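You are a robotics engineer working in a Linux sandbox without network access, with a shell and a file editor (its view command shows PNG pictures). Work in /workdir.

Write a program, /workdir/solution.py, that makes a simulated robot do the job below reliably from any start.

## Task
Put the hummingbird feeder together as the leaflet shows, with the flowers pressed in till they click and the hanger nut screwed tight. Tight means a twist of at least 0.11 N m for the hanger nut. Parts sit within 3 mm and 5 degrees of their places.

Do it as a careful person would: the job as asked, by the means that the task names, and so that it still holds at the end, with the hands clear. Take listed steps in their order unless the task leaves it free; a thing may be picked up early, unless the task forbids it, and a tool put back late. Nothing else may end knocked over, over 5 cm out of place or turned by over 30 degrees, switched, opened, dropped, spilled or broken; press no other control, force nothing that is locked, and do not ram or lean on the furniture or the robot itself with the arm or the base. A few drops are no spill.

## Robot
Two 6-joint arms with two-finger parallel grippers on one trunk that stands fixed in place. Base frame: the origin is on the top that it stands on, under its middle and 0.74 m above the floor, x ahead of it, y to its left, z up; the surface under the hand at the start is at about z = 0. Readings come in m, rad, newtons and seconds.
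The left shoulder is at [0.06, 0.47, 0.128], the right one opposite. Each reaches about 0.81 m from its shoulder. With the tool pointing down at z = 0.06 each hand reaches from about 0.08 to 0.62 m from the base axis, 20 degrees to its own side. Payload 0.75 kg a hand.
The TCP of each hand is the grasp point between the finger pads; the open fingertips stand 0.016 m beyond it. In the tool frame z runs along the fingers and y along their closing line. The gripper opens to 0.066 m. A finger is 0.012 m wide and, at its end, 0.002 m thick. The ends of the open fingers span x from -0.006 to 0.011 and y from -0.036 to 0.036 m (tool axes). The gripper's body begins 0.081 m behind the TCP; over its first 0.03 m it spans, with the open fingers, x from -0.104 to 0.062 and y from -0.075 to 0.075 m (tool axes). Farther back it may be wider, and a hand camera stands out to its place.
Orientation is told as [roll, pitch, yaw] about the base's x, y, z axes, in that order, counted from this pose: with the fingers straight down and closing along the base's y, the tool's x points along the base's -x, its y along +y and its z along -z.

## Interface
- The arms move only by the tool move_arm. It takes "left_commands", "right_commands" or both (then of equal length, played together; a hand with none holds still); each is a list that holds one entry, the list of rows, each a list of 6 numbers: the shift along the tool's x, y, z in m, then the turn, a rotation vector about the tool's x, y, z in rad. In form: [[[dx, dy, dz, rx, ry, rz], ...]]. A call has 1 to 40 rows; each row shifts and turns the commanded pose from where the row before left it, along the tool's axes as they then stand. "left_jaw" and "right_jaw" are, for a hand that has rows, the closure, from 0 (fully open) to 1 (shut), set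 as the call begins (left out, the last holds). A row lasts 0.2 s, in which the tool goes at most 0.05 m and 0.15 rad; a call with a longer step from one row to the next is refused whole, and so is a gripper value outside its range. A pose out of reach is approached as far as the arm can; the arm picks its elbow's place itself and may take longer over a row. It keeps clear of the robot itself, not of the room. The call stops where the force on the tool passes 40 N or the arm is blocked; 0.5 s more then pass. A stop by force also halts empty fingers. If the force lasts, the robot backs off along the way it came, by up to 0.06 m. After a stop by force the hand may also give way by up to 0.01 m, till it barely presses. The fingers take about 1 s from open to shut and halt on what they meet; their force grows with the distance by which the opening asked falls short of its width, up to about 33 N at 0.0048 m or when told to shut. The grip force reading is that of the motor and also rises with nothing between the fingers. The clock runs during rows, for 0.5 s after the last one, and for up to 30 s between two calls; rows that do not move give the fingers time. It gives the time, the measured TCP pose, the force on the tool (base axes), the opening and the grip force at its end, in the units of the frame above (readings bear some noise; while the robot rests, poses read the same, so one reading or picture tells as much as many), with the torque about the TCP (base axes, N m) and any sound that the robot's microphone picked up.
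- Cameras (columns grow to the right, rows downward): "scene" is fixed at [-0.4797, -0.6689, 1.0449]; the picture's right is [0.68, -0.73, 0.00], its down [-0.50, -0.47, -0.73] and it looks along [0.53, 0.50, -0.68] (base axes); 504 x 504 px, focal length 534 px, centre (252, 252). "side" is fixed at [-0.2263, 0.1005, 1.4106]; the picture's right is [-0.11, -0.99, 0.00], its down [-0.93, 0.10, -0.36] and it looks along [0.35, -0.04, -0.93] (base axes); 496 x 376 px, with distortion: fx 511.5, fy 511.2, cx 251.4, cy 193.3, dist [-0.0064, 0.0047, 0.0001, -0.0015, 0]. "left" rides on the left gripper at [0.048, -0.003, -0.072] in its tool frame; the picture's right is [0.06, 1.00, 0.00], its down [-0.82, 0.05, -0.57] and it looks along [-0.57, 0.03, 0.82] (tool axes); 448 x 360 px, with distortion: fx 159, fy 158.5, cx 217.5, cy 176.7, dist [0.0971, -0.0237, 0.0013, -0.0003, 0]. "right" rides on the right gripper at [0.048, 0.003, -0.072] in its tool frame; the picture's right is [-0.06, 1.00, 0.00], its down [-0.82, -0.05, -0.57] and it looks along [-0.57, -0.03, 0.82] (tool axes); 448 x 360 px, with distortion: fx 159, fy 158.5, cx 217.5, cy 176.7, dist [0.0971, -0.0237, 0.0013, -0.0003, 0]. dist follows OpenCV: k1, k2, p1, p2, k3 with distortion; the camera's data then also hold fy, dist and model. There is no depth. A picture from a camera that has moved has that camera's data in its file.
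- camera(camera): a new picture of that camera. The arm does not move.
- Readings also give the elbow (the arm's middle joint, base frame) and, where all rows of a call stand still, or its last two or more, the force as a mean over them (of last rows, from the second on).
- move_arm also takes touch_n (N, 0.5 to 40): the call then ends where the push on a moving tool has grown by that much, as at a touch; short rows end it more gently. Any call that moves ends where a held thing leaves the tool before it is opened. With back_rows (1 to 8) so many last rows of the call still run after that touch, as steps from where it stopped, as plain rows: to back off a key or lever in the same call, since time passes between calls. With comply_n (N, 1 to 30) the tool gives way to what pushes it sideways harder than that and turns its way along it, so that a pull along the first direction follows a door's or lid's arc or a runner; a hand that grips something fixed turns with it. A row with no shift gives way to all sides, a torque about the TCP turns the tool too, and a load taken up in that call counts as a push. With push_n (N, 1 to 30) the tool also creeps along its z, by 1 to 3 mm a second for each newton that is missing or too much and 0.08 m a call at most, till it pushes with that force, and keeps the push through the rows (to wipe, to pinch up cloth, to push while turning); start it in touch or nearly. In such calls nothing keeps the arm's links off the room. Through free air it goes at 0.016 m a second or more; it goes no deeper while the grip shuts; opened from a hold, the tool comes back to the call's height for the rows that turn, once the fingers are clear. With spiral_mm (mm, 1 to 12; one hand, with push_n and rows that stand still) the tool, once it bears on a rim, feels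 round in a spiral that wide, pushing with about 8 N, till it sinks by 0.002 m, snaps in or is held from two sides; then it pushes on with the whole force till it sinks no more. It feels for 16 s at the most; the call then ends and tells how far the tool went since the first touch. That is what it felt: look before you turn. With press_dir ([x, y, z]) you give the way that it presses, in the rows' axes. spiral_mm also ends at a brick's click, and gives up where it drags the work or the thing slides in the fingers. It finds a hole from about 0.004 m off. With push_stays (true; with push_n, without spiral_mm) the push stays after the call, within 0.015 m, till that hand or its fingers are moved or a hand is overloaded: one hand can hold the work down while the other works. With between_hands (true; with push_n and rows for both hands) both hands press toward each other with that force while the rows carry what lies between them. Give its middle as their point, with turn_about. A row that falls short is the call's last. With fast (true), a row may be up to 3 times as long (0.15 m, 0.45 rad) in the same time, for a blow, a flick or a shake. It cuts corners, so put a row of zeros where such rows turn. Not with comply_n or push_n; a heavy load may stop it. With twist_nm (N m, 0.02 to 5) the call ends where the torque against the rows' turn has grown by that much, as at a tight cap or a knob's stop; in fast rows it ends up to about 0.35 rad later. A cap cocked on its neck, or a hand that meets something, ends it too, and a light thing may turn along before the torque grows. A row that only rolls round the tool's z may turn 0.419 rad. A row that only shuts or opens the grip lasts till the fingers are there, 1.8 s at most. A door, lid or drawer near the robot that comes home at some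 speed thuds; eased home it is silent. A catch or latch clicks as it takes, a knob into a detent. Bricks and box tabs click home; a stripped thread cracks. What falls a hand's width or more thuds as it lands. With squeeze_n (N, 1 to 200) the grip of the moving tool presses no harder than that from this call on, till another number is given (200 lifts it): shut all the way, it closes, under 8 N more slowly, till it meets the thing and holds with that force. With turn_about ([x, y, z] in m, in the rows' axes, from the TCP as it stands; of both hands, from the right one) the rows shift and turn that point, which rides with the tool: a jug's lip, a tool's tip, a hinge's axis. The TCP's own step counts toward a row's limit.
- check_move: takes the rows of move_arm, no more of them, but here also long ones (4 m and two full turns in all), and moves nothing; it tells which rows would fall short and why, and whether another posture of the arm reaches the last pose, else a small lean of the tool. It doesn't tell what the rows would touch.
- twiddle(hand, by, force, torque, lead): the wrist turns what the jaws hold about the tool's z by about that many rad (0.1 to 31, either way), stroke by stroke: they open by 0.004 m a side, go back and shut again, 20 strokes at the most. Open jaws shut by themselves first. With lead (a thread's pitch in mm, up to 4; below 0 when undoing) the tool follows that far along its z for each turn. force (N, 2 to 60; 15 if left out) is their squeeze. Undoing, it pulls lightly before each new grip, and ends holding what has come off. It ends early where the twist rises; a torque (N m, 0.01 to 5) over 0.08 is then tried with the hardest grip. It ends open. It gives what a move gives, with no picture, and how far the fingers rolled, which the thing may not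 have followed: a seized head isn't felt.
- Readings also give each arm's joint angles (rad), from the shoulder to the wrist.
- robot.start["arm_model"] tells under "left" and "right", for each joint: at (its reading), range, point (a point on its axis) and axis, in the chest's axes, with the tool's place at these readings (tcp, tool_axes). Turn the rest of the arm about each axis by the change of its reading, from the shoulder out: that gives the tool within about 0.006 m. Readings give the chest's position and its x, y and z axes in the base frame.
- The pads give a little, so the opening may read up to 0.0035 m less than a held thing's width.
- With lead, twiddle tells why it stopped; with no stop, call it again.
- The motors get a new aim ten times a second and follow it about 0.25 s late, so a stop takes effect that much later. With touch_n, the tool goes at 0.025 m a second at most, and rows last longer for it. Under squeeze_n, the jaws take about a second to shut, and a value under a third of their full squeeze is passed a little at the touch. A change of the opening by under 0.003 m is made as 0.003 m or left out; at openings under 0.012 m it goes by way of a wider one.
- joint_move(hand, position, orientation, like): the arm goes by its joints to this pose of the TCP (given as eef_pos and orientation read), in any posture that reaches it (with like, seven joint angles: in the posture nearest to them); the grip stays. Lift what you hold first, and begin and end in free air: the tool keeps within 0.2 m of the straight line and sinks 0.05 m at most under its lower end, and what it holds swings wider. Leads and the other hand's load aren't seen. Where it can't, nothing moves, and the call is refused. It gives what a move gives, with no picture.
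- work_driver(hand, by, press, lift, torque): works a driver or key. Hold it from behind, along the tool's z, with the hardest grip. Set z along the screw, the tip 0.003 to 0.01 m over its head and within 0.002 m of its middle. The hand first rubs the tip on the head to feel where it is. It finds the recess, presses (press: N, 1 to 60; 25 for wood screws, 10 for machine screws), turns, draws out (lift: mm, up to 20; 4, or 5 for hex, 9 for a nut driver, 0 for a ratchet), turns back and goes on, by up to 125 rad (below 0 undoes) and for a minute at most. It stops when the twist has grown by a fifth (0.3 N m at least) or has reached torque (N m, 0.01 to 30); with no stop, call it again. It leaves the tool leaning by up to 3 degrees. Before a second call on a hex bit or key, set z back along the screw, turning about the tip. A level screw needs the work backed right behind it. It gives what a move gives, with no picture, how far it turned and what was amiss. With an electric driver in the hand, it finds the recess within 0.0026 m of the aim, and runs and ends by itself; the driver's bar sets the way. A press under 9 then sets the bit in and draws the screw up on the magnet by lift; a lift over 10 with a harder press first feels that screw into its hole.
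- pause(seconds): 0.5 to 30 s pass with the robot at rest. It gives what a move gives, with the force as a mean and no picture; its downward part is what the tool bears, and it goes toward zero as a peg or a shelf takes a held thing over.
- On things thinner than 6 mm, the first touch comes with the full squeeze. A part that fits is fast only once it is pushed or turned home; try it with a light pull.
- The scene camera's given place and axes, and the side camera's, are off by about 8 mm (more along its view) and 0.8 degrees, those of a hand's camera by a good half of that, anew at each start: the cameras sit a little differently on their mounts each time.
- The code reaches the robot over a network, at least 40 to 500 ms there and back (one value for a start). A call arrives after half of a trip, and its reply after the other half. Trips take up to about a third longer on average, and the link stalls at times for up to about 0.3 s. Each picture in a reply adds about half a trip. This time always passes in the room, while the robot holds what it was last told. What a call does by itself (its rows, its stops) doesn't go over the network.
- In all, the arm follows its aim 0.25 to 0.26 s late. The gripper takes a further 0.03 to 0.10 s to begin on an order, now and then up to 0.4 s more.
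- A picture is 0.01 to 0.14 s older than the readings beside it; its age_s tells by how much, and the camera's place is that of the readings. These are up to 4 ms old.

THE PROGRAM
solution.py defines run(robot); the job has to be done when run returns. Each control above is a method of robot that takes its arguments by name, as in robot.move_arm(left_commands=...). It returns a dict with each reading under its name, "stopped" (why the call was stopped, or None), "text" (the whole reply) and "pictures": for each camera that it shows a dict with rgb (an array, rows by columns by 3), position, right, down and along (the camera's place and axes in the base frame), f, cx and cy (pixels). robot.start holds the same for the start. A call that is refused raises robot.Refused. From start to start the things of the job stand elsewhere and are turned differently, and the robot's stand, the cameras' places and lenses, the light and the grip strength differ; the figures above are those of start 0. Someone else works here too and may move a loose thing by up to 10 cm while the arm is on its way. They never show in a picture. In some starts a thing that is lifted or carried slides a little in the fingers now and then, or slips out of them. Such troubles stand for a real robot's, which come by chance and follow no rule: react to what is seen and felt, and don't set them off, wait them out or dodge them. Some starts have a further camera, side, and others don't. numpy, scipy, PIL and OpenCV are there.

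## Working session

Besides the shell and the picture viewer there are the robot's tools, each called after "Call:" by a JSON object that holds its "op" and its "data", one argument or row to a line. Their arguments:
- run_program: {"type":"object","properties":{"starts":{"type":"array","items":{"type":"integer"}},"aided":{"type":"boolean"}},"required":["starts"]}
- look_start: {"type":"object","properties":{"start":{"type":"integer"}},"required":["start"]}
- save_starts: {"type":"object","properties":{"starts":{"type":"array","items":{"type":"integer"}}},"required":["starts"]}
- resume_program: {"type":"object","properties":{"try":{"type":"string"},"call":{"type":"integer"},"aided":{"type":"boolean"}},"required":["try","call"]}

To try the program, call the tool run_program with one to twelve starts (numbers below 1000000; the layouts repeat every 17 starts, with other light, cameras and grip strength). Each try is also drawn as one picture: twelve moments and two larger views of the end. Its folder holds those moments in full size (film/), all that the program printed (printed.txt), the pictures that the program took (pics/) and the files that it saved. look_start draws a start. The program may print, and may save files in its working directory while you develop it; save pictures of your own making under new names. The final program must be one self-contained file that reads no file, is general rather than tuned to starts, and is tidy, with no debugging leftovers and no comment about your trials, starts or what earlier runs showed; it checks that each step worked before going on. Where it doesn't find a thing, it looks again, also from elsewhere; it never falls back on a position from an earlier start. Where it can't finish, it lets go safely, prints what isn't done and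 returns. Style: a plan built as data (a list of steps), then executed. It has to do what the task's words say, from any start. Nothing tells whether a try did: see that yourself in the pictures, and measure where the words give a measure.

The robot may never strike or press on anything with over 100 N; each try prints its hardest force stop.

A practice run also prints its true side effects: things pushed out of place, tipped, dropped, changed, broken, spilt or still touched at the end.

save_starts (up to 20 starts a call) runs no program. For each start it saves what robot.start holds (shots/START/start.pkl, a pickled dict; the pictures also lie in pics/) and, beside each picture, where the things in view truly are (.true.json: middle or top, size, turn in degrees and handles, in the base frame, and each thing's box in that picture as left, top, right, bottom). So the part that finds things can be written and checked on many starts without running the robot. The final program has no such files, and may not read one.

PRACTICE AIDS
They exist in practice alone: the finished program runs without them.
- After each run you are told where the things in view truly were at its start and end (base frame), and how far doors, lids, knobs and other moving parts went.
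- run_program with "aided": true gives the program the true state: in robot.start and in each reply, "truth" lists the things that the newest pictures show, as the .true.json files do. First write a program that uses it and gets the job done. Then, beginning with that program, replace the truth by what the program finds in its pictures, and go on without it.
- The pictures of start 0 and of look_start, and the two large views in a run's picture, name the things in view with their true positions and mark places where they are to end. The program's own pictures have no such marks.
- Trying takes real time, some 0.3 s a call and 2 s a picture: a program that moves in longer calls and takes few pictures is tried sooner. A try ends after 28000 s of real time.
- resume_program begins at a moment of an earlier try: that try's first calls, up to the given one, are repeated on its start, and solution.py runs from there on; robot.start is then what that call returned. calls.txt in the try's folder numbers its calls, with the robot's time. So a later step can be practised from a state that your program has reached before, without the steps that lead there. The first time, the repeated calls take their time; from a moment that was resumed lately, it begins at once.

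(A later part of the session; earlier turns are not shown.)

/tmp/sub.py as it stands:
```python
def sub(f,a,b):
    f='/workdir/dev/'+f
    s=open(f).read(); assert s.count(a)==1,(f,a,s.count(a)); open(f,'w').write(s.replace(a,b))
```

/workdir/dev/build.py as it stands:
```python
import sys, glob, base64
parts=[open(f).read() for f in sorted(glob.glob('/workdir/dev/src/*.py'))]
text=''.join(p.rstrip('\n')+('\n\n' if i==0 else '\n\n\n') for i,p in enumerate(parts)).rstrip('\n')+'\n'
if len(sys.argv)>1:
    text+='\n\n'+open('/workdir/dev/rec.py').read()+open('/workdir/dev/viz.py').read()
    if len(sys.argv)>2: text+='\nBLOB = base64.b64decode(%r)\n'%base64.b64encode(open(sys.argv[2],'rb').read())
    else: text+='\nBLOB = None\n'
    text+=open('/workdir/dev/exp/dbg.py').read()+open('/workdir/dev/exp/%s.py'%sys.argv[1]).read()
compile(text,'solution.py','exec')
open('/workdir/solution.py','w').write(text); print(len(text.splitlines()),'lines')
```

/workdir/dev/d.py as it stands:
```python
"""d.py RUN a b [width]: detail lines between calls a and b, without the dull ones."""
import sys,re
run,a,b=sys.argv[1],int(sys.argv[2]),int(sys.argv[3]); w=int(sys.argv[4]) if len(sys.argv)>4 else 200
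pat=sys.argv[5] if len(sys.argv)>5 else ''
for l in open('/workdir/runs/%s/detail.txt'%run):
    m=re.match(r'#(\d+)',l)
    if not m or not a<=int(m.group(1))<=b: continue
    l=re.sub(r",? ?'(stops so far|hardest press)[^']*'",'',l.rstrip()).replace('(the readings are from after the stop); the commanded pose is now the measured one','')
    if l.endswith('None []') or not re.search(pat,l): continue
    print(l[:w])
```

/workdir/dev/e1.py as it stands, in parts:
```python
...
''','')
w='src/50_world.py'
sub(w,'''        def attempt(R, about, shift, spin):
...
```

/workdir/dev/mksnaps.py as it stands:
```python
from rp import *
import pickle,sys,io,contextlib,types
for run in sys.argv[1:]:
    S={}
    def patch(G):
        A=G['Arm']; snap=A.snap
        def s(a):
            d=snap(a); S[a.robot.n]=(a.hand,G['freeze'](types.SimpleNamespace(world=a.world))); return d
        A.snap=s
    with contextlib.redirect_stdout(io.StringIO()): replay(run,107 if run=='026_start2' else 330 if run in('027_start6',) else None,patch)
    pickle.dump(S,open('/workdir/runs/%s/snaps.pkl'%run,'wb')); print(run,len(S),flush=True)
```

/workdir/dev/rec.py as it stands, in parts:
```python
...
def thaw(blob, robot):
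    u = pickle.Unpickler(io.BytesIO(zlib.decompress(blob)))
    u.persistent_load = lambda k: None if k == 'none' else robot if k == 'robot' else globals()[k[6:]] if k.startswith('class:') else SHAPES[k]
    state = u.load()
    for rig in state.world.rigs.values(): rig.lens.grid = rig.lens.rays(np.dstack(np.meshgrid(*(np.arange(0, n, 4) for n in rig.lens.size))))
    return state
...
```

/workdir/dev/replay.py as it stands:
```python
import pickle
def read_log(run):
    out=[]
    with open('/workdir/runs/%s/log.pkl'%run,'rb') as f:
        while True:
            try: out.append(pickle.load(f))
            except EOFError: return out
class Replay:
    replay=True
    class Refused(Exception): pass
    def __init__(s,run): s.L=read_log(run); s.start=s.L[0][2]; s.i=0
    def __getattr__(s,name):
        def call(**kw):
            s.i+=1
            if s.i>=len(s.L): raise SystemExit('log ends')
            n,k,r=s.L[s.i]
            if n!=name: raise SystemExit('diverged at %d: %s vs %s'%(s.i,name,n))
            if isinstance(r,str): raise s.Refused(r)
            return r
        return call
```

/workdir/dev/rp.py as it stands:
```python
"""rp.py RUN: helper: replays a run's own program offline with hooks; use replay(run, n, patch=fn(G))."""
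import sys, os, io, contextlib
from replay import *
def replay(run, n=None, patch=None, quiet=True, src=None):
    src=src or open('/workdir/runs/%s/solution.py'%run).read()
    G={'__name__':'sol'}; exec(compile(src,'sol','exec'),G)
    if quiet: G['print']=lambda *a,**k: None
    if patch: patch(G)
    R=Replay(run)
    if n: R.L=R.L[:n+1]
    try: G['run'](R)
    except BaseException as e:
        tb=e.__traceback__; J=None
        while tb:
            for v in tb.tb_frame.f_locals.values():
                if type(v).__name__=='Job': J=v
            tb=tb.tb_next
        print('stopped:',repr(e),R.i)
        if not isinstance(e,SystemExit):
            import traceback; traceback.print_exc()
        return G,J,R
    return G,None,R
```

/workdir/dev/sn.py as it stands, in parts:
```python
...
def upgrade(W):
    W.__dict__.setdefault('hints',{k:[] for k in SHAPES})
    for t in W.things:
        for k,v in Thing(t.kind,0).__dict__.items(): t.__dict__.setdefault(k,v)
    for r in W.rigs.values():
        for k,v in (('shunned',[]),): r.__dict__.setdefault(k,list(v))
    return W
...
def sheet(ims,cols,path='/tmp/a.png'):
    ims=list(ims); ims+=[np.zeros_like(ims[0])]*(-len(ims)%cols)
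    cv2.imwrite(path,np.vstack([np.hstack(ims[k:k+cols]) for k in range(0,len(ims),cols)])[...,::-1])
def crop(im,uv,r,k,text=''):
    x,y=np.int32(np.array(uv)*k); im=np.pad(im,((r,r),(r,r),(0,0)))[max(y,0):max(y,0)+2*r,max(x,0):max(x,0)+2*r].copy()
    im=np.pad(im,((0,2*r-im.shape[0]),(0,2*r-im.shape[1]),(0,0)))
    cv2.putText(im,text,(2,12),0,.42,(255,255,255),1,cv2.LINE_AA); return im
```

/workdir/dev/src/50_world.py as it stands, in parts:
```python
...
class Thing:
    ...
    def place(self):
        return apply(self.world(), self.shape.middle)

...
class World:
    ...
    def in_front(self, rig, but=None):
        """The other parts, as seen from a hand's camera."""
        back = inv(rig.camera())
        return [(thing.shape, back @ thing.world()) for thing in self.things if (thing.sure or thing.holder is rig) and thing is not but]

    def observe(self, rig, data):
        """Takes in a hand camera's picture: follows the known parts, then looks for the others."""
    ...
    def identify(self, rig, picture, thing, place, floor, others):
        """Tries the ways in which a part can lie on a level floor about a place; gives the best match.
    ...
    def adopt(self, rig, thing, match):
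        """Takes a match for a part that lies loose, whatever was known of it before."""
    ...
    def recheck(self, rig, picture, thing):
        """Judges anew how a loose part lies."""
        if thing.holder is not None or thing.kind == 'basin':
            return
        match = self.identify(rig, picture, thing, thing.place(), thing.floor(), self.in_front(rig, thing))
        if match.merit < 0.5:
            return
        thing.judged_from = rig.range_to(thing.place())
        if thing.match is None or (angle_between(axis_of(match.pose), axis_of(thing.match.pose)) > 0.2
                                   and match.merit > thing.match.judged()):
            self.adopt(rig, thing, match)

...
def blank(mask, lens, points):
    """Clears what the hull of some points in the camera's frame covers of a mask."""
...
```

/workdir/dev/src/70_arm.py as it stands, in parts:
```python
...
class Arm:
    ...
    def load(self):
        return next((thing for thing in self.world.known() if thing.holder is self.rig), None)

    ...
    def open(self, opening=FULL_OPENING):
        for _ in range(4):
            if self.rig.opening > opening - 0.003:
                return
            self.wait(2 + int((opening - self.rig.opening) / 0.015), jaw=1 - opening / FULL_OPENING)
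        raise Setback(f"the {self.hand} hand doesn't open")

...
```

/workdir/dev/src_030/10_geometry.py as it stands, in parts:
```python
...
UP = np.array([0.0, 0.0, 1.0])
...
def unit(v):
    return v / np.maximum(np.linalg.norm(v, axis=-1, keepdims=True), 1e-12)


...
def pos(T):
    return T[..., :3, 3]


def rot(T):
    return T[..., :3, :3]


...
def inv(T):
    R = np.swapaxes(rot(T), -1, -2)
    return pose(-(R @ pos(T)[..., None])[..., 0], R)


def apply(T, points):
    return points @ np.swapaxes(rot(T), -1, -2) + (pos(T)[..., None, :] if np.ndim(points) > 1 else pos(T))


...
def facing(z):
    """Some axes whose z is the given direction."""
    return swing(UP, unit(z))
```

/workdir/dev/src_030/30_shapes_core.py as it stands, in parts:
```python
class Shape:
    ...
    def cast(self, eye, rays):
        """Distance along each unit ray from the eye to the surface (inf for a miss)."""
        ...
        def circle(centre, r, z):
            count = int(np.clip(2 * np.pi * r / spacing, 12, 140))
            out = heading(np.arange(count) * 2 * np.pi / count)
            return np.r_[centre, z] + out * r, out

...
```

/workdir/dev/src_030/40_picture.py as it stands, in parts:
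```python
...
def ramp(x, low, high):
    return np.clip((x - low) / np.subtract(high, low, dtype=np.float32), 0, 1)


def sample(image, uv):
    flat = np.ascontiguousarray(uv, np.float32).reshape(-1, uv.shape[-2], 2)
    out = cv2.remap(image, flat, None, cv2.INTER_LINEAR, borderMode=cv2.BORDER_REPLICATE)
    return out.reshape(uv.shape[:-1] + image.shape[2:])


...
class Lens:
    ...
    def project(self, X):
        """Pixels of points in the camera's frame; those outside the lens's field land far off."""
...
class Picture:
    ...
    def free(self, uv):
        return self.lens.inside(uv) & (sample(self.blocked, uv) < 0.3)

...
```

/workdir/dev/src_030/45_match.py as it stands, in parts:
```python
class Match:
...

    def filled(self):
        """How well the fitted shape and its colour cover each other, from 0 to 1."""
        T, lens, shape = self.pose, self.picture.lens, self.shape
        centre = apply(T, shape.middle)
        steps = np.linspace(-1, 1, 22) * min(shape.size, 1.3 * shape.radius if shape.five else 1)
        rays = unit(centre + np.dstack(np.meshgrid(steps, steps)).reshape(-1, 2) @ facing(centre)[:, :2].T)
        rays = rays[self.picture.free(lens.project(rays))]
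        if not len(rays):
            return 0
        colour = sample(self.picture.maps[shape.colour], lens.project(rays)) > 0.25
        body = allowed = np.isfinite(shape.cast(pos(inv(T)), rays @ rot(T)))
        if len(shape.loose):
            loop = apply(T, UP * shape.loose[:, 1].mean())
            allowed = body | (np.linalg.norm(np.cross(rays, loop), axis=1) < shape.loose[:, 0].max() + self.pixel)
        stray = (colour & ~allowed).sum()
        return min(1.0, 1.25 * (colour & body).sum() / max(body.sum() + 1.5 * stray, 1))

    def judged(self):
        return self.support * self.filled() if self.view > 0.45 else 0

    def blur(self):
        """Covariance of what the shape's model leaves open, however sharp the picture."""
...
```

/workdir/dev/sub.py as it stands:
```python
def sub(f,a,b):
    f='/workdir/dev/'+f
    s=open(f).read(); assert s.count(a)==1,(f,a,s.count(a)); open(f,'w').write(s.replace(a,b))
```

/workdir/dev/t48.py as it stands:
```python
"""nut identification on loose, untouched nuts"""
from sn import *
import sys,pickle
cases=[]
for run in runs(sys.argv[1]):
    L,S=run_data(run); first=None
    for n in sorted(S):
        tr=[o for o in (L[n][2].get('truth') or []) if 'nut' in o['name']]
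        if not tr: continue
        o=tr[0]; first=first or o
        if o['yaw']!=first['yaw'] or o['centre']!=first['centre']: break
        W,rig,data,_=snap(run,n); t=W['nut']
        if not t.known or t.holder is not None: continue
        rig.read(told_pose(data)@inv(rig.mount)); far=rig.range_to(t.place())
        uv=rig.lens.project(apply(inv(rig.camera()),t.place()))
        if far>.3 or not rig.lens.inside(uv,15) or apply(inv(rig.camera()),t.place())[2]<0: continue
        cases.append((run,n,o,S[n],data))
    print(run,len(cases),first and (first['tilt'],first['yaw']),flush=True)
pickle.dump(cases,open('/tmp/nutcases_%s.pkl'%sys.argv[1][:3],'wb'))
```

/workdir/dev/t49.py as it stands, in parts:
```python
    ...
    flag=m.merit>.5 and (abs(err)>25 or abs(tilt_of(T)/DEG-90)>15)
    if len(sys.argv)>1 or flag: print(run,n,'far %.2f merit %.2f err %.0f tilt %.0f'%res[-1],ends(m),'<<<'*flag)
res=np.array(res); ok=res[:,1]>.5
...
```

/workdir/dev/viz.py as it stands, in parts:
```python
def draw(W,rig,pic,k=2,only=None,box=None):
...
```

```bash
cd /workdir/dev; ps aux | grep mksnaps | head -5; free -m; sed -i "s/'<<<'\*flag/'<<<'*int(flag)/" t49.py; python3 t49.py 1
```

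```text
agent     8738  0.0  0.0   4320  2684 ?        S    00:59   0:00 grep mksnaps
               total        used        free      shared  buff/cache   available
Mem:            3984         955        1847          13        1420        3028
Swap:              0           0           0
026_start0 163 far 0.18 merit 0.82 err 6 tilt 93 [0.   0.   0.   0.02] 
026_start0 215 far 0.19 merit 0.89 err 15 tilt 83 [0.37 0.95 0.   0.85] 
026_start0 223 far 0.18 merit 0.87 err 11 tilt 87 [0.35 0.91 0.   0.83] 
026_start0 266 far 0.21 merit 0.89 err 9 tilt 92 [0.03 0.26 0.   0.32] 
026_start0 272 far 0.20 merit 0.78 err 12 tilt 91 [0.07 0.29 0.   0.37] 
026_start0 493 far 0.13 merit 0.90 err 10 tilt 89 [0.12 0.75 0.   0.51] 
026_start3 165 far 0.19 merit 0.00 err 40 tilt 91 [0. 0. 0. 0.] 
026_start3 173 far 0.20 merit 0.00 err 11 tilt 90 [0. 0. 0. 0.] 
026_start3 202 far 0.17 merit 0.85 err 17 tilt 93 [0.39 0.76 0.   0.34] 
026_start3 296 far 0.13 merit 0.46 err -173 tilt 87 [0.   0.78 0.16 0.55] 
026_start3 506 far 0.14 merit 0.66 err 19 tilt 88 [0.18 0.74 0.   0.83] 
026_start3 510 far 0.13 merit 0.72 err 8 tilt 93 [0.17 0.89 0.   0.76] 
026_start4 162 far 0.30 merit 0.00 err 46 tilt 90 [0.   0.   0.   0.19] 
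026_start4 224 far 0.17 merit 0.70 err 4 tilt 89 [0.22 0.87 0.   0.07] 
026_start4 231 far 0.19 merit 0.22 err -50 tilt 119 [0.   0.88 0.   0.  ] 
026_start4 373 far 0.17 merit 0.00 err 60 tilt 90 [0.04 0.2  0.   0.  ] 
026_start4 380 far 0.18 merit 0.00 err 46 tilt 90 [0. 0. 0. 0.] 
026_start4 404 far 0.13 merit 0.91 err 9 tilt 88 [0.14 0.74 0.   0.5 ] 
027_start1 119 far 0.28 merit 0.00 err 168 tilt 90 [0.14 0.16 0.   0.  ] 
027_start1 630 far 0.15 merit 0.75 err 1 tilt 96 [0.29 0.82 0.   0.89] 
027_start1 634 far 0.15 merit 1.00 err -4 tilt 90 [0.09 0.64 0.   0.75] 
027_start1 638 far 0.15 merit 0.71 err -179 tilt 119 [0.   0.08 0.07 0.2 ] <<<
027_start10 272 far 0.22 merit 0.94 err -14 tilt 90 [0.07 0.25 0.   0.51] 
027_start10 445 far 0.15 merit 0.00 err -108 tilt 90 [0.   0.   0.   0.01] 
027_start10 453 far 0.16 merit 0.00 err -108 tilt 90 [0. 0. 0. 0.] 
027_start10 480 far 0.14 merit 0.84 err -15 tilt 87 [0.13 0.77 0.   0.53] 
027_start11 169 far 0.27 merit 0.00 err 93 tilt 90 [0. 0. 0. 0.] 
027_start11 176 far 0.25 merit 0.97 err 34 tilt 87 [0.16 0.86 0.   0.42] <<<
027_start11 268 far 0.27 merit 0.91 err 14 tilt 88 [0.14 0.7  0.   0.58] 
027_start11 292 far 0.12 merit 0.73 err 6 tilt 90 [0.   0.01 0.   0.09] 
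027_start11 537 far 0.14 merit 0.86 err 14 tilt 91 [0.12 0.94 0.   0.83] 
027_start12 264 far 0.30 merit 0.00 err -167 tilt 90 [0.   0.   0.   0.14] 
027_start13 123 far 0.20 merit 0.30 err -45 tilt 119 [0.   0.96 0.   0.  ] 
027_start13 127 far 0.18 merit 0.81 err 1 tilt 93 [0.16 0.41 0.   0.17] 
027_start13 137 far 0.17 merit 0.83 err 1 tilt 91 [0.16 0.38 0.   0.11] 
027_start13 171 far 0.24 merit 0.97 err 0 tilt 89 [0.19 0.65 0.   0.72] 
027_start13 174 far 0.25 merit 1.00 err 1 tilt 90 [0.25 0.7  0.   0.65] 
027_start13 184 far 0.27 merit 0.96 err 1 tilt 89 [0.22 0.61 0.   0.66] 
027_start13 200 far 0.22 merit 0.00 err -96 tilt 90 [0. 0. 0. 0.] 
027_start13 203 far 0.20 merit 0.27 err -57 tilt 89 [0.  0.  0.  0.4] 
027_start13 215 far 0.19 merit 1.00 err 180 tilt 92 [0.   0.78 0.   0.  ] <<<
027_start13 246 far 0.18 merit 0.00 err -96 tilt 90 [0. 0. 0. 0.] 
027_start13 249 far 0.19 merit 0.00 err -96 tilt 90 [0. 0. 0. 0.] 
027_start13 261 far 0.18 merit 0.00 err -96 tilt 90 [0. 0. 0. 0.] 
027_start13 299 far 0.20 merit 0.00 err -96 tilt 90 [0. 0. 0. 0.] 
027_start13 302 far 0.18 merit 0.00 err -96 tilt 90 [0. 0. 0. 0.] 
027_start13 312 far 0.18 merit 0.00 err -96 tilt 90 [0. 0. 0. 0.] 
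027_start13 391 far 0.29 merit 0.00 err -96 tilt 90 [0. 0. 0. 0.] 
027_start13 468 far 0.13 merit 0.79 err -3 tilt 87 [0.16 0.81 0.   0.65] 
027_start14 103 far 0.22 merit 0.37 err 177 tilt 91 [0.   0.35 0.   0.14] 
027_start14 108 far 0.14 merit 0.55 err 174 tilt 83 [0.2  0.91 0.   0.78] <<<
027_start14 119 far 0.13 merit 0.18 err -76 tilt 119 [0.34 0.34 0.   0.61] 
027_start14 123 far 0.27 merit 0.00 err 43 tilt 90 [0.   0.47 0.   0.47] 
027_start14 189 far 0.23 merit 0.00 err 43 tilt 90 [0.   0.78 0.   0.8 ] 
027_start14 192 far 0.24 merit 0.00 err 43 tilt 90 [0.   0.68 0.   0.73] 
027_start14 209 far 0.26 merit 0.00 err 43 tilt 90 [0.   0.68 0.   0.72] 
027_start14 242 far 0.21 merit 0.00 err 43 tilt 90 [0.   0.35 0.   0.41] 
027_start14 345 far 0.28 merit 0.00 err 43 tilt 90 [0.   0.   0.   0.02] 
027_start14 385 far 0.29 merit 0.00 err 43 tilt 90 [0.   0.06 0.   0.12] 
027_start14 401 far 0.23 merit 0.00 err 43 tilt 90 [0.   0.75 0.   0.78] 
027_start14 485 far 0.24 merit 0.00 err 43 tilt 90 [0.   0.82 0.   0.86] 
027_start14 489 far 0.24 merit 0.00 err 43 tilt 90 [0.   0.75 0.   0.81] 
027_start14 492 far 0.24 merit 0.00 err 43 tilt 90 [0.   0.39 0.   0.48] 
027_start14 502 far 0.13 merit 0.83 err -164 tilt 94 [0. 0. 0. 0.] <<<
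027_start15 150 far 0.25 merit 0.66 err -19 tilt 91 [0.04 0.11 0.   0.  ] 
027_start15 158 far 0.27 merit 0.49 err 31 tilt 121 [0.01 0.24 0.03 0.48] 
027_start15 222 far 0.15 merit 0.80 err -13 tilt 90 [0.19 0.7  0.   0.83] 
027_start15 229 far 0.15 merit 0.75 err -13 tilt 89 [0.26 0.84 0.   0.94] 
027_start15 338 far 0.29 merit 0.66 err -124 tilt 92 [0.   0.   0.   0.72] <<<
027_start15 347 far 0.26 merit 0.00 err -104 tilt 90 [0.03 0.2  0.32 0.32] 
027_start15 523 far 0.13 merit 0.72 err -13 tilt 86 [0.1  0.84 0.   0.65] 
027_start15 528 far 0.14 merit 0.91 err -13 tilt 90 [0.08 0.64 0.   0.8 ] 
027_start5 202 far 0.23 merit 0.00 err -144 tilt 90 [0.   0.84 0.   0.88] 
027_start5 244 far 0.16 merit 0.81 err 168 tilt 92 [0.   0.36 0.09 0.47] <<<
027_start5 251 far 0.17 merit 0.79 err -10 tilt 91 [0.   0.   0.   0.41] 
027_start5 413 far 0.20 merit 0.40 err -135 tilt 89 [0.05 0.06 0.   0.07] 
027_start5 420 far 0.17 merit 0.94 err -12 tilt 91 [0.25 0.91 0.   0.77] 
027_start5 448 far 0.14 merit 0.85 err -12 tilt 89 [0.12 0.8  0.   0.58] 
027_start5 454 far 0.13 merit 0.84 err -12 tilt 89 [0.15 0.77 0.   0.57] 
027_start5 460 far 0.14 merit 0.79 err -13 tilt 88 [0.08 0.75 0.   0.56] 
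027_start5 466 far 0.13 merit 0.83 err -13 tilt 89 [0.12 0.8  0.   0.6 ] 
027_start5 472 far 0.13 merit 0.83 err -12 tilt 88 [0.11 0.75 0.   0.52] 
027_start5 478 far 0.14 merit 0.85 err -12 tilt 89 [0.11 0.75 0.   0.52] 
027_start6 140 far 0.20 merit 0.95 err 8 tilt 85 [0. 0. 0. 0.] 
027_start6 146 far 0.18 merit 1.00 err 4 tilt 87 [0.1  0.18 0.   0.  ] 
027_start6 166 far 0.16 merit 0.92 err 0 tilt 89 [0.14 0.67 0.   0.45] 
027_start6 174 far 0.16 merit 0.98 err 1 tilt 89 [0.19 0.68 0.   0.46] 
027_start7 164 far 0.24 merit 0.95 err -5 tilt 90 [0.24 0.59 0.   0.66] 
027_start7 174 far 0.23 merit 0.87 err -7 tilt 89 [0.29 0.69 0.   0.76] 
027_start7 480 far 0.22 merit 0.83 err 167 tilt 90 [0.   0.42 0.03 0.2 ] <<<
027_start7 507 far 0.14 merit 0.76 err 170 tilt 91 [0. 0. 0. 0.] <<<
027_start7 511 far 0.14 merit 0.81 err -3 tilt 86 [0.3  0.82 0.   0.89] 
027_start7 515 far 0.14 merit 0.65 err 52 tilt 89 [0.   0.68 0.   0.4 ] <<<
027_start7 520 far 0.14 merit 0.76 err -28 tilt 101 [0. 0. 0. 0.] <<<
027_start8 577 far 0.13 merit 0.89 err -2 tilt 88 [0.14 0.82 0.   0.57] 
0 0.16 32 weak 3 wrong 6
0.16 0.22 33 weak 16 wrong 3
0.22 0.3 30 weak 20 wrong 2
```

```bash
cd /workdir/dev; cat > e.py <<'EOF'
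from sub import sub
M='src/45_match.py'
sub(M,'''    def filled(self):
        """How well the fitted shape and its colour cover each other, from 0 to 1."""
        T, lens, shape = self.pose, self.picture.lens, self.shape
        centre = apply(T, shape.middle)
        steps = np.linspace(-1, 1, 22) * min(shape.size, 1.3 * shape.radius if shape.five else 1)
        rays = unit(centre + np.dstack(np.meshgrid(steps, steps)).reshape(-1, 2) @ facing(centre)[:, :2].T)
        rays = rays[self.picture.free(lens.project(rays))]
        if not len(rays):
            return 0
        colour = sample(self.picture.maps[shape.colour], lens.project(rays)) > 0.25
        body = allowed = np.isfinite(shape.cast(pos(inv(T)), rays @ rot(T)))
        if len(shape.loose):
            loop = apply(T, UP * shape.loose[:, 1].mean())
            allowed = body | (np.linalg.norm(np.cross(rays, loop), axis=1) < shape.loose[:, 0].max() + self.pixel)
        stray = (colour & ~allowed).sum()
        return min(1.0, 1.25 * (colour & body).sum() / max(body.sum() + 1.5 * stray, 1))
''','''    def filled(self):
        """How well the fitted shape and its colour cover each other, from 0 to 1; a thin loop counts more than by its size."""
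        T, lens, shape, looped = self.pose, self.picture.lens, self.shape, len(self.shape.loose) > 0
        centre = apply(T, shape.middle / (1 + looped))
        steps = np.linspace(-1, 1, 22 + 16 * looped) * min(shape.size * (1 + 0.3 * looped), 1.3 * shape.radius if shape.five else 1)
        rays = unit(centre + np.dstack(np.meshgrid(steps, steps)).reshape(-1, 2) @ facing(centre)[:, :2].T)
        rays = rays[self.picture.free(lens.project(rays))]
        if not len(rays):
            return 0
        colour = sample(self.picture.maps[shape.colour], lens.project(rays))
        body = np.isfinite(shape.cast(pos(inv(T)), rays @ rot(T)))
        loop, fit = np.zeros(len(rays), bool), 1.0
        if looped:
            beside = np.ones(lens.size[::-1], np.uint8)
            blank(beside, lens, apply(T, shape.hull[shape.hull[:, 2] <= shape.middle[2]]))
            beside = sample(beside, lens.project(rays)) > 0
            loop = np.linalg.norm(np.cross(rays, apply(T, UP * shape.loose[:, 1].mean())), axis=1) < shape.loose[:, 0].max() + self.pixel
            fit -= 0.2 * ramp((0.07 - colour[beside & loop]).sum(), 0, 4) + 0.2 * ramp(colour[beside & ~loop].sum(), 2, 12)
        colour = colour > 0.25
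        return fit * min(1.0, 1.25 * (colour & body).sum() / max(body.sum() + 1.5 * (colour & ~body & ~loop).sum(), 1))
''')
EOF
python3 e.py; cat o1.txt o2.txt; python3 t49.py
```

```text
030_start1 114
030_start2 99
030_start5 99
030_start16 121
030_start20 98
026_start0 163 far 0.19 merit 0.86 err 168 tilt 67 [0. 0. 0. 0.] <<<
027_start11 176 far 0.25 merit 0.97 err 34 tilt 87 [0.16 0.86 0.   0.42] <<<
027_start14 108 far 0.14 merit 0.57 err 174 tilt 83 [0.2  0.91 0.   0.78] <<<
027_start14 502 far 0.13 merit 0.84 err -164 tilt 94 [0. 0. 0. 0.] <<<
027_start15 338 far 0.29 merit 0.67 err -124 tilt 92 [0.   0.   0.   0.72] <<<
027_start7 507 far 0.14 merit 0.71 err 170 tilt 91 [0. 0. 0. 0.] <<<
027_start7 515 far 0.14 merit 0.68 err 173 tilt 91 [0. 0. 0. 0.] <<<
0 0.16 31 weak 3 wrong 4
0.16 0.22 34 weak 16 wrong 1
0.22 0.3 30 weak 21 wrong 2
```

```bash
cd /workdir/dev; cat > t50.py <<'EOF'
from sn import *
import sys,pickle,glob
cases={(c[0],c[1]):c for f in sorted(glob.glob('/tmp/nutcases_*.pkl')) for c in pickle.load(open(f,'rb'))}
ims=[]
for a in sys.argv[1:]:
    r,n=a.split(':'); run,n,o,(hand,blob),data=cases[r,int(n)]
    W=upgrade(thaw(blob,None).world); rig=W.rigs[hand]; t=W['nut']
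    pic=W.observe(rig,data); m=W.identify(rig,pic,t,t.place(),0,W.in_front(rig,t)); W.adopt(rig,t,m)
    im=draw(W,rig,pic,k=5,only=['nut']); lp=rig.lens.project(apply(m.pose,UP*.028)); cv2.circle(im,tuple(np.int32(lp*5)),5,(255,0,0),-1)
    ims.append(crop(im,rig.lens.project(apply(m.pose,UP*.01)),190,5,a))
sheet(ims,4)
EOF
python3 t50.py 026_start0:163 027_start11:176 027_start14:108 027_start14:502 027_start15:338 027_start7:507 027_start7:515 027_start1:638
```

```text
(no output)
```

View /tmp/a.png

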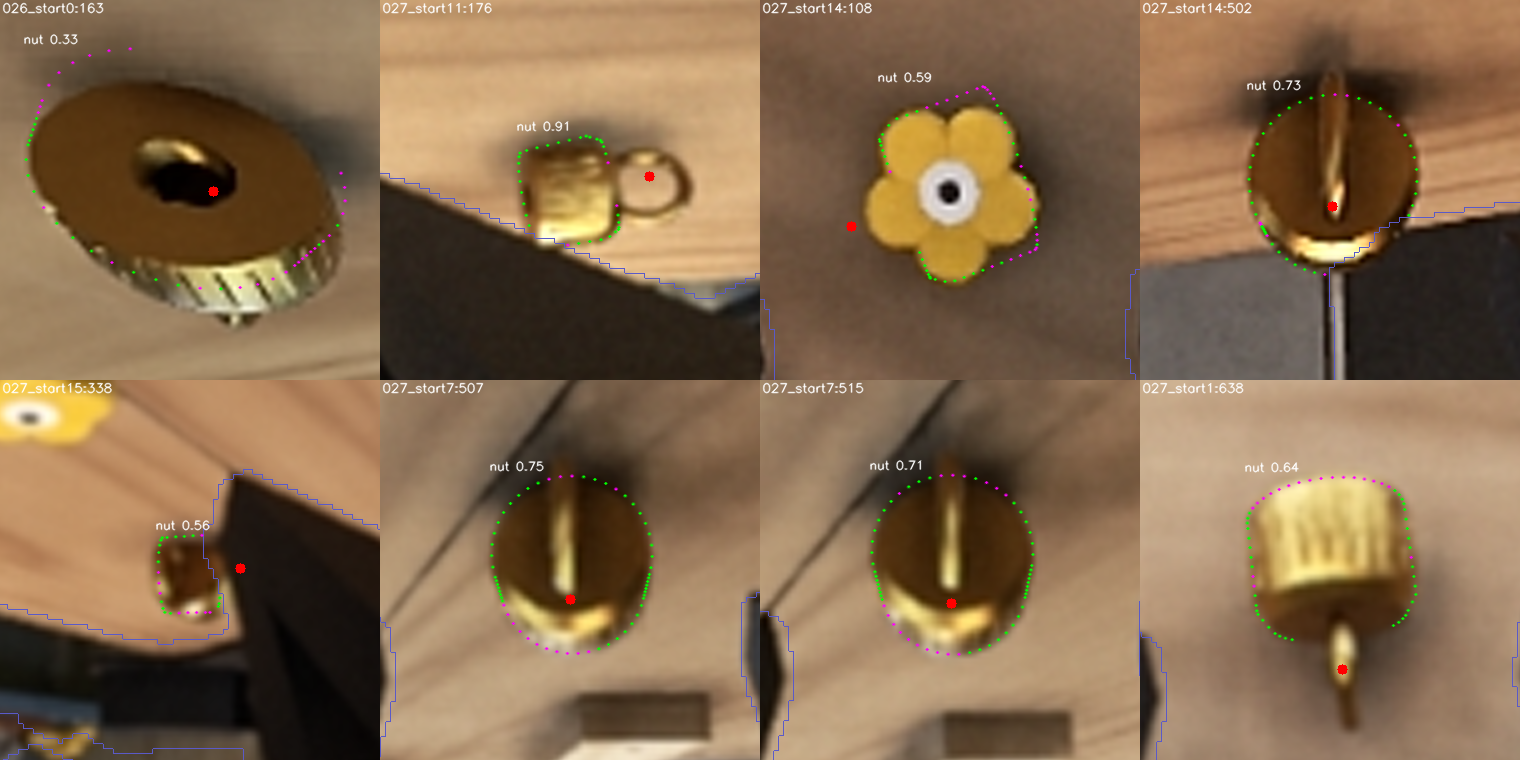

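```bash
cd /workdir/dev; cat > e.py <<'EOF'
from sub import sub
W='src/50_world.py'
sub(W,'''and match.merit > thing.match.judged()):''','''and match.merit > thing.match.judged() + 0.08 * (thing.kind == 'nut')):''')
EOF
python3 e.py; python3 build.py full; cat o1.txt o2.txt
```

```text
2467 lines
030_start1 114
030_start2 99
030_start5 99
030_start6 87
030_start16 121
030_start20 98
030_start24 64
```

```bash
cd /workdir/dev; cat t36.py; grep -l "slipped" /workdir/runs/0{27,30}*/printed.txt; python3 d.py 030_start9 440 520 200 | grep -B8 -A6 slipped; python3 d.py 030_start25 400 520 200 | grep -B8 -A6 slipped
```

```text
from rp import *
import glob,numpy as np,time
parts=''.join(open(f).read()+'\n' for f in sorted(glob.glob('/workdir/dev/src/*.py')))+open('rec.py').read()+open('viz.py').read()+open('exp/dbg.py').read().split('def wrap_method')[0]
for run in sys.argv[1:]:
    G={'__name__':'sol'}; exec(compile(parts,'sol','exec'),G); R=Replay(run); bp=G['best_patch']; sc=[]
    def f(*a,**k): r=bp(*a,**k); sc.append(round(float(r[0]),2)); return r
    G['best_patch']=f; J=G['Job'](R); t=time.process_time(); J.look_round(); tr={o['name']:o for o in R.start['truth']}
    print(run,sc,[(k,np.round((G['pos'](x.T)-tr[n]['centre'])[:2]*1e3).tolist()) for (k,x),n in zip(J.world.fixtures.items(),('leaflet','flower rack')) if n in tr],[t.kind for t in J.world.things if not t.sure],[(t.kind,int(G['tilt_of'](t.world())*57.3)) for t in J.world.known() if G['tilt_of'](t.world())>0.3],'%.0fs'%(time.process_time()-t),flush=True)
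/workdir/runs/027_start10/printed.txt
/workdir/runs/030_start25/printed.txt
/workdir/runs/030_start9/printed.txt
#443 LEFT stopper@basin p[ -0.2   0.2 110.2] tilt 0.3 az -105 spin 6.1 sup 0.89/0.94 TRUE [466, 134, 118] foot 0.109 tilt 0
#443 STEP put the stopper into the tube True t 644.2 real 179 cpu 44
#447 look right w37.5 sh0.99 mo0.73 nu0.78 MISS
#447 STUDY True shade@table p[ 531.5 -175.4   -0.5] tilt 0.0 az -154 spin -12.0 sup 0.99/0.87 TRUE [530, -181, 21] foot 0.0 tilt 0
#450 look right w49.5 sh0.98 nu0.87 MISS
#450 APPROACH shade@table p[ 531.6 -175.5   -0.6] tilt 0.0 az -159 spin -12.0 sup 0.98/0.83 TRUE [530, -181, 21] foot 0.0 tilt 0 right pitch 30 final False q [0.34 0.45 1.54 0.59 0.89 1.97]
#455   t=669.6 move_arm stopped in row 1 (right hand): the held thing left the tool; the commanded pose is now the measured one ['stopped in row 1 (right hand): the held thing left the tool; the comma
#456 look right w0.0  MISS sh shade@right p[-13.9  -0.   39.1] tilt 0.7 az 32 spin 12.9 sup None TRUE [530, -181, 21] foot 0.0 tilt 0
#456 SETBACK the shade slipped out of the fingers ['<lambda>', 'stack', 'bring', 'lift', 'check_hold']
#462 look right w39.0 sh0.99 MISS
#465 look right w49.0 sh0.96 mo0.71 MISS
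#465 APPROACH shade@table p[ 530.7 -175.    -0.6] tilt 0.0 az 67 spin -11.8 sup 0.96/0.81 TRUE [530, -181, 21] foot 0.0 tilt 0 right pitch 48 final False q [0.17 0.79 1.1  0.9  1.45 1.25]
#471 look right w26.9 sh0.96 mo0.90 MISS  shade@right p[-19.9   0.1  32. ] tilt 0.8 az 53 spin -33.2 sup 0.96/0.71 TRUE [529, -180, 57] foot 0.035 tilt 1
#475 look right w26.9 sh0.98 MISS  shade@right p[-19.8   0.1  32. ] tilt 0.2 az 33 spin -33.2 sup 0.98/0.69 TRUE [160, 77, 65] foot 0.044 tilt 0
#483 look right w38.9 sh1.00 MISS
#419   PECK stopper aim [0.  0.  7.5] got [-0.1  0.3  0.6] True F [1.3, -0.1, 3.0]
#425 look left w65.8 ba0.78 co0.82 sh0.98 st0.87 fl0.75 fl0.97 fl1.00 fl0.92 MISS
#425 LEFT stopper@basin p[  0.    0.5 110. ] tilt 0.1 az 135 spin 6.3 sup 0.87/0.92 TRUE [349, 61, 118] foot 0.109 tilt 0
#425 STEP put the stopper into the tube True t 659.7 real 71 cpu 2
#429 look right w49.4 sh1.00 mo0.81 MISS
#429 APPROACH shade@table p[ 507.7 -170.5   -0.5] tilt 0.0 az -53 spin -9.0 sup 1.00/0.81 TRUE [512, -173, 21] foot 0.0 tilt 0 right pitch 36 final True q [0.34 0.4  1.69 0.74 0.78 1.69]
#433   t=679.6 move_arm stopped in row 7 (right hand): the held thing left the tool; the commanded pose is now the measured one ['stopped in row 7 (right hand): the held thing left the tool; the comma
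#435 look right w0.0  MISS  shade@right p[-14.9  -0.1  37.6] tilt 0.9 az 43 spin 13.0 sup None TRUE [509, -174, 21] foot 0.0 tilt 0
#435 SETBACK the shade slipped out of the fingers ['<lambda>', 'stack', 'bring', 'lift', 'check_hold']
#441 look right w38.9 ba0.85 sh0.99 mo0.84 MISS
#444 look right w49.0 sh1.00 MISS
#444 APPROACH shade@table p[ 505.3 -171.4   -0.6] tilt 0.0 az 5 spin -9.1 sup 1.00/0.77 TRUE [509, -174, 21] foot 0.0 tilt 0 right pitch 48 final True q [0.22 0.74 1.2  0.86 1.4  1.15]
#454 look right w26.6 ba0.91 sh1.00 MISS  shade@right p[-20.1   0.2  33.4] tilt 0.3 az 40 spin -32.5 sup 1.00/0.68 TRUE [511, -174, 64] foot 0.043 tilt 0
#458 look right w26.4 ba0.70 co0.79 sh0.99 fl0.96 fl0.86 fl0.96 fl0.85 MISS tu shade@right p[-19.8   0.2  33.5] tilt 0.8 az -82 spin -32.3 sup 0.99/0.69 TRUE [185, -56, 152] foot 0.129 tilt 1
#462 look right w26.4 sh1.00 MISS tu shade@right p[-19.7   0.1  33.6] tilt 0.1 az -161 spin -32.2 sup 1.00/0.69 TRUE [349, 61, 226] foot 0.205 tilt 0
```

```bash
cd /workdir/dev; while pgrep -f mksnaps.py >/dev/null; do sleep 5; done; cat o1.txt o2.txt; (python3 t36.py 030_start1 030_start24 030_start32 030_start16 > o1.txt 2>&1 &) ; python3 t48.py '030*' | tail -1; python3 t49.py; cat o1.txt
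```

```text
030_start1 114
030_start2 99
030_start5 99
030_start6 87
030_start9 108
030_start12 100
030_start16 121
030_start20 98
030_start24 64
030_start25 98
030_start28 101
030_start32 98
030_start9 64 (90, -44.0)
026_start0 163 far 0.19 merit 0.86 err 168 tilt 67 [0. 0. 0. 0.] <<<
027_start11 176 far 0.25 merit 0.97 err 34 tilt 87 [0.16 0.86 0.   0.42] <<<
027_start14 108 far 0.14 merit 0.56 err 174 tilt 83 [0.19 0.91 0.   0.78] <<<
027_start14 502 far 0.13 merit 0.84 err -164 tilt 94 [0. 0. 0. 0.] <<<
027_start15 338 far 0.29 merit 0.67 err -124 tilt 92 [0.   0.   0.   0.72] <<<
027_start7 507 far 0.14 merit 0.71 err 170 tilt 91 [0. 0. 0. 0.] <<<
027_start7 515 far 0.14 merit 0.68 err 173 tilt 91 [0. 0. 0. 0.] <<<
030_start2 305 far 0.16 merit 0.87 err 115 tilt 90 [0.   0.   0.   0.68] <<<
0 0.16 54 weak 8 wrong 5
0.16 0.22 58 weak 25 wrong 1
0.22 0.3 47 weak 31 wrong 2
030_start1 [0.86, 0.8] [('leaflet', [13.0, 9.0]), ('rack', [14.0, 3.0])] ['flower'] [('nut', 94), ('flower', 176)] 10s
030_start24 [0.87, 0.79] [('leaflet', [5.0, -17.0]), ('rack', [-6.0, -6.0])] [] [('nut', 89)] 8s
030_start32 [0.85, 0.76] [('leaflet', [3.0, 3.0]), ('rack', [5.0, 2.0])] [] [('nut', 88), ('flower', 175)] 8s
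030_start16 [0.85, 0.88] [('leaflet', [5.0, -3.0]), ('rack', [2.0, -4.0])] [] [('nut', 89)] 10s
```

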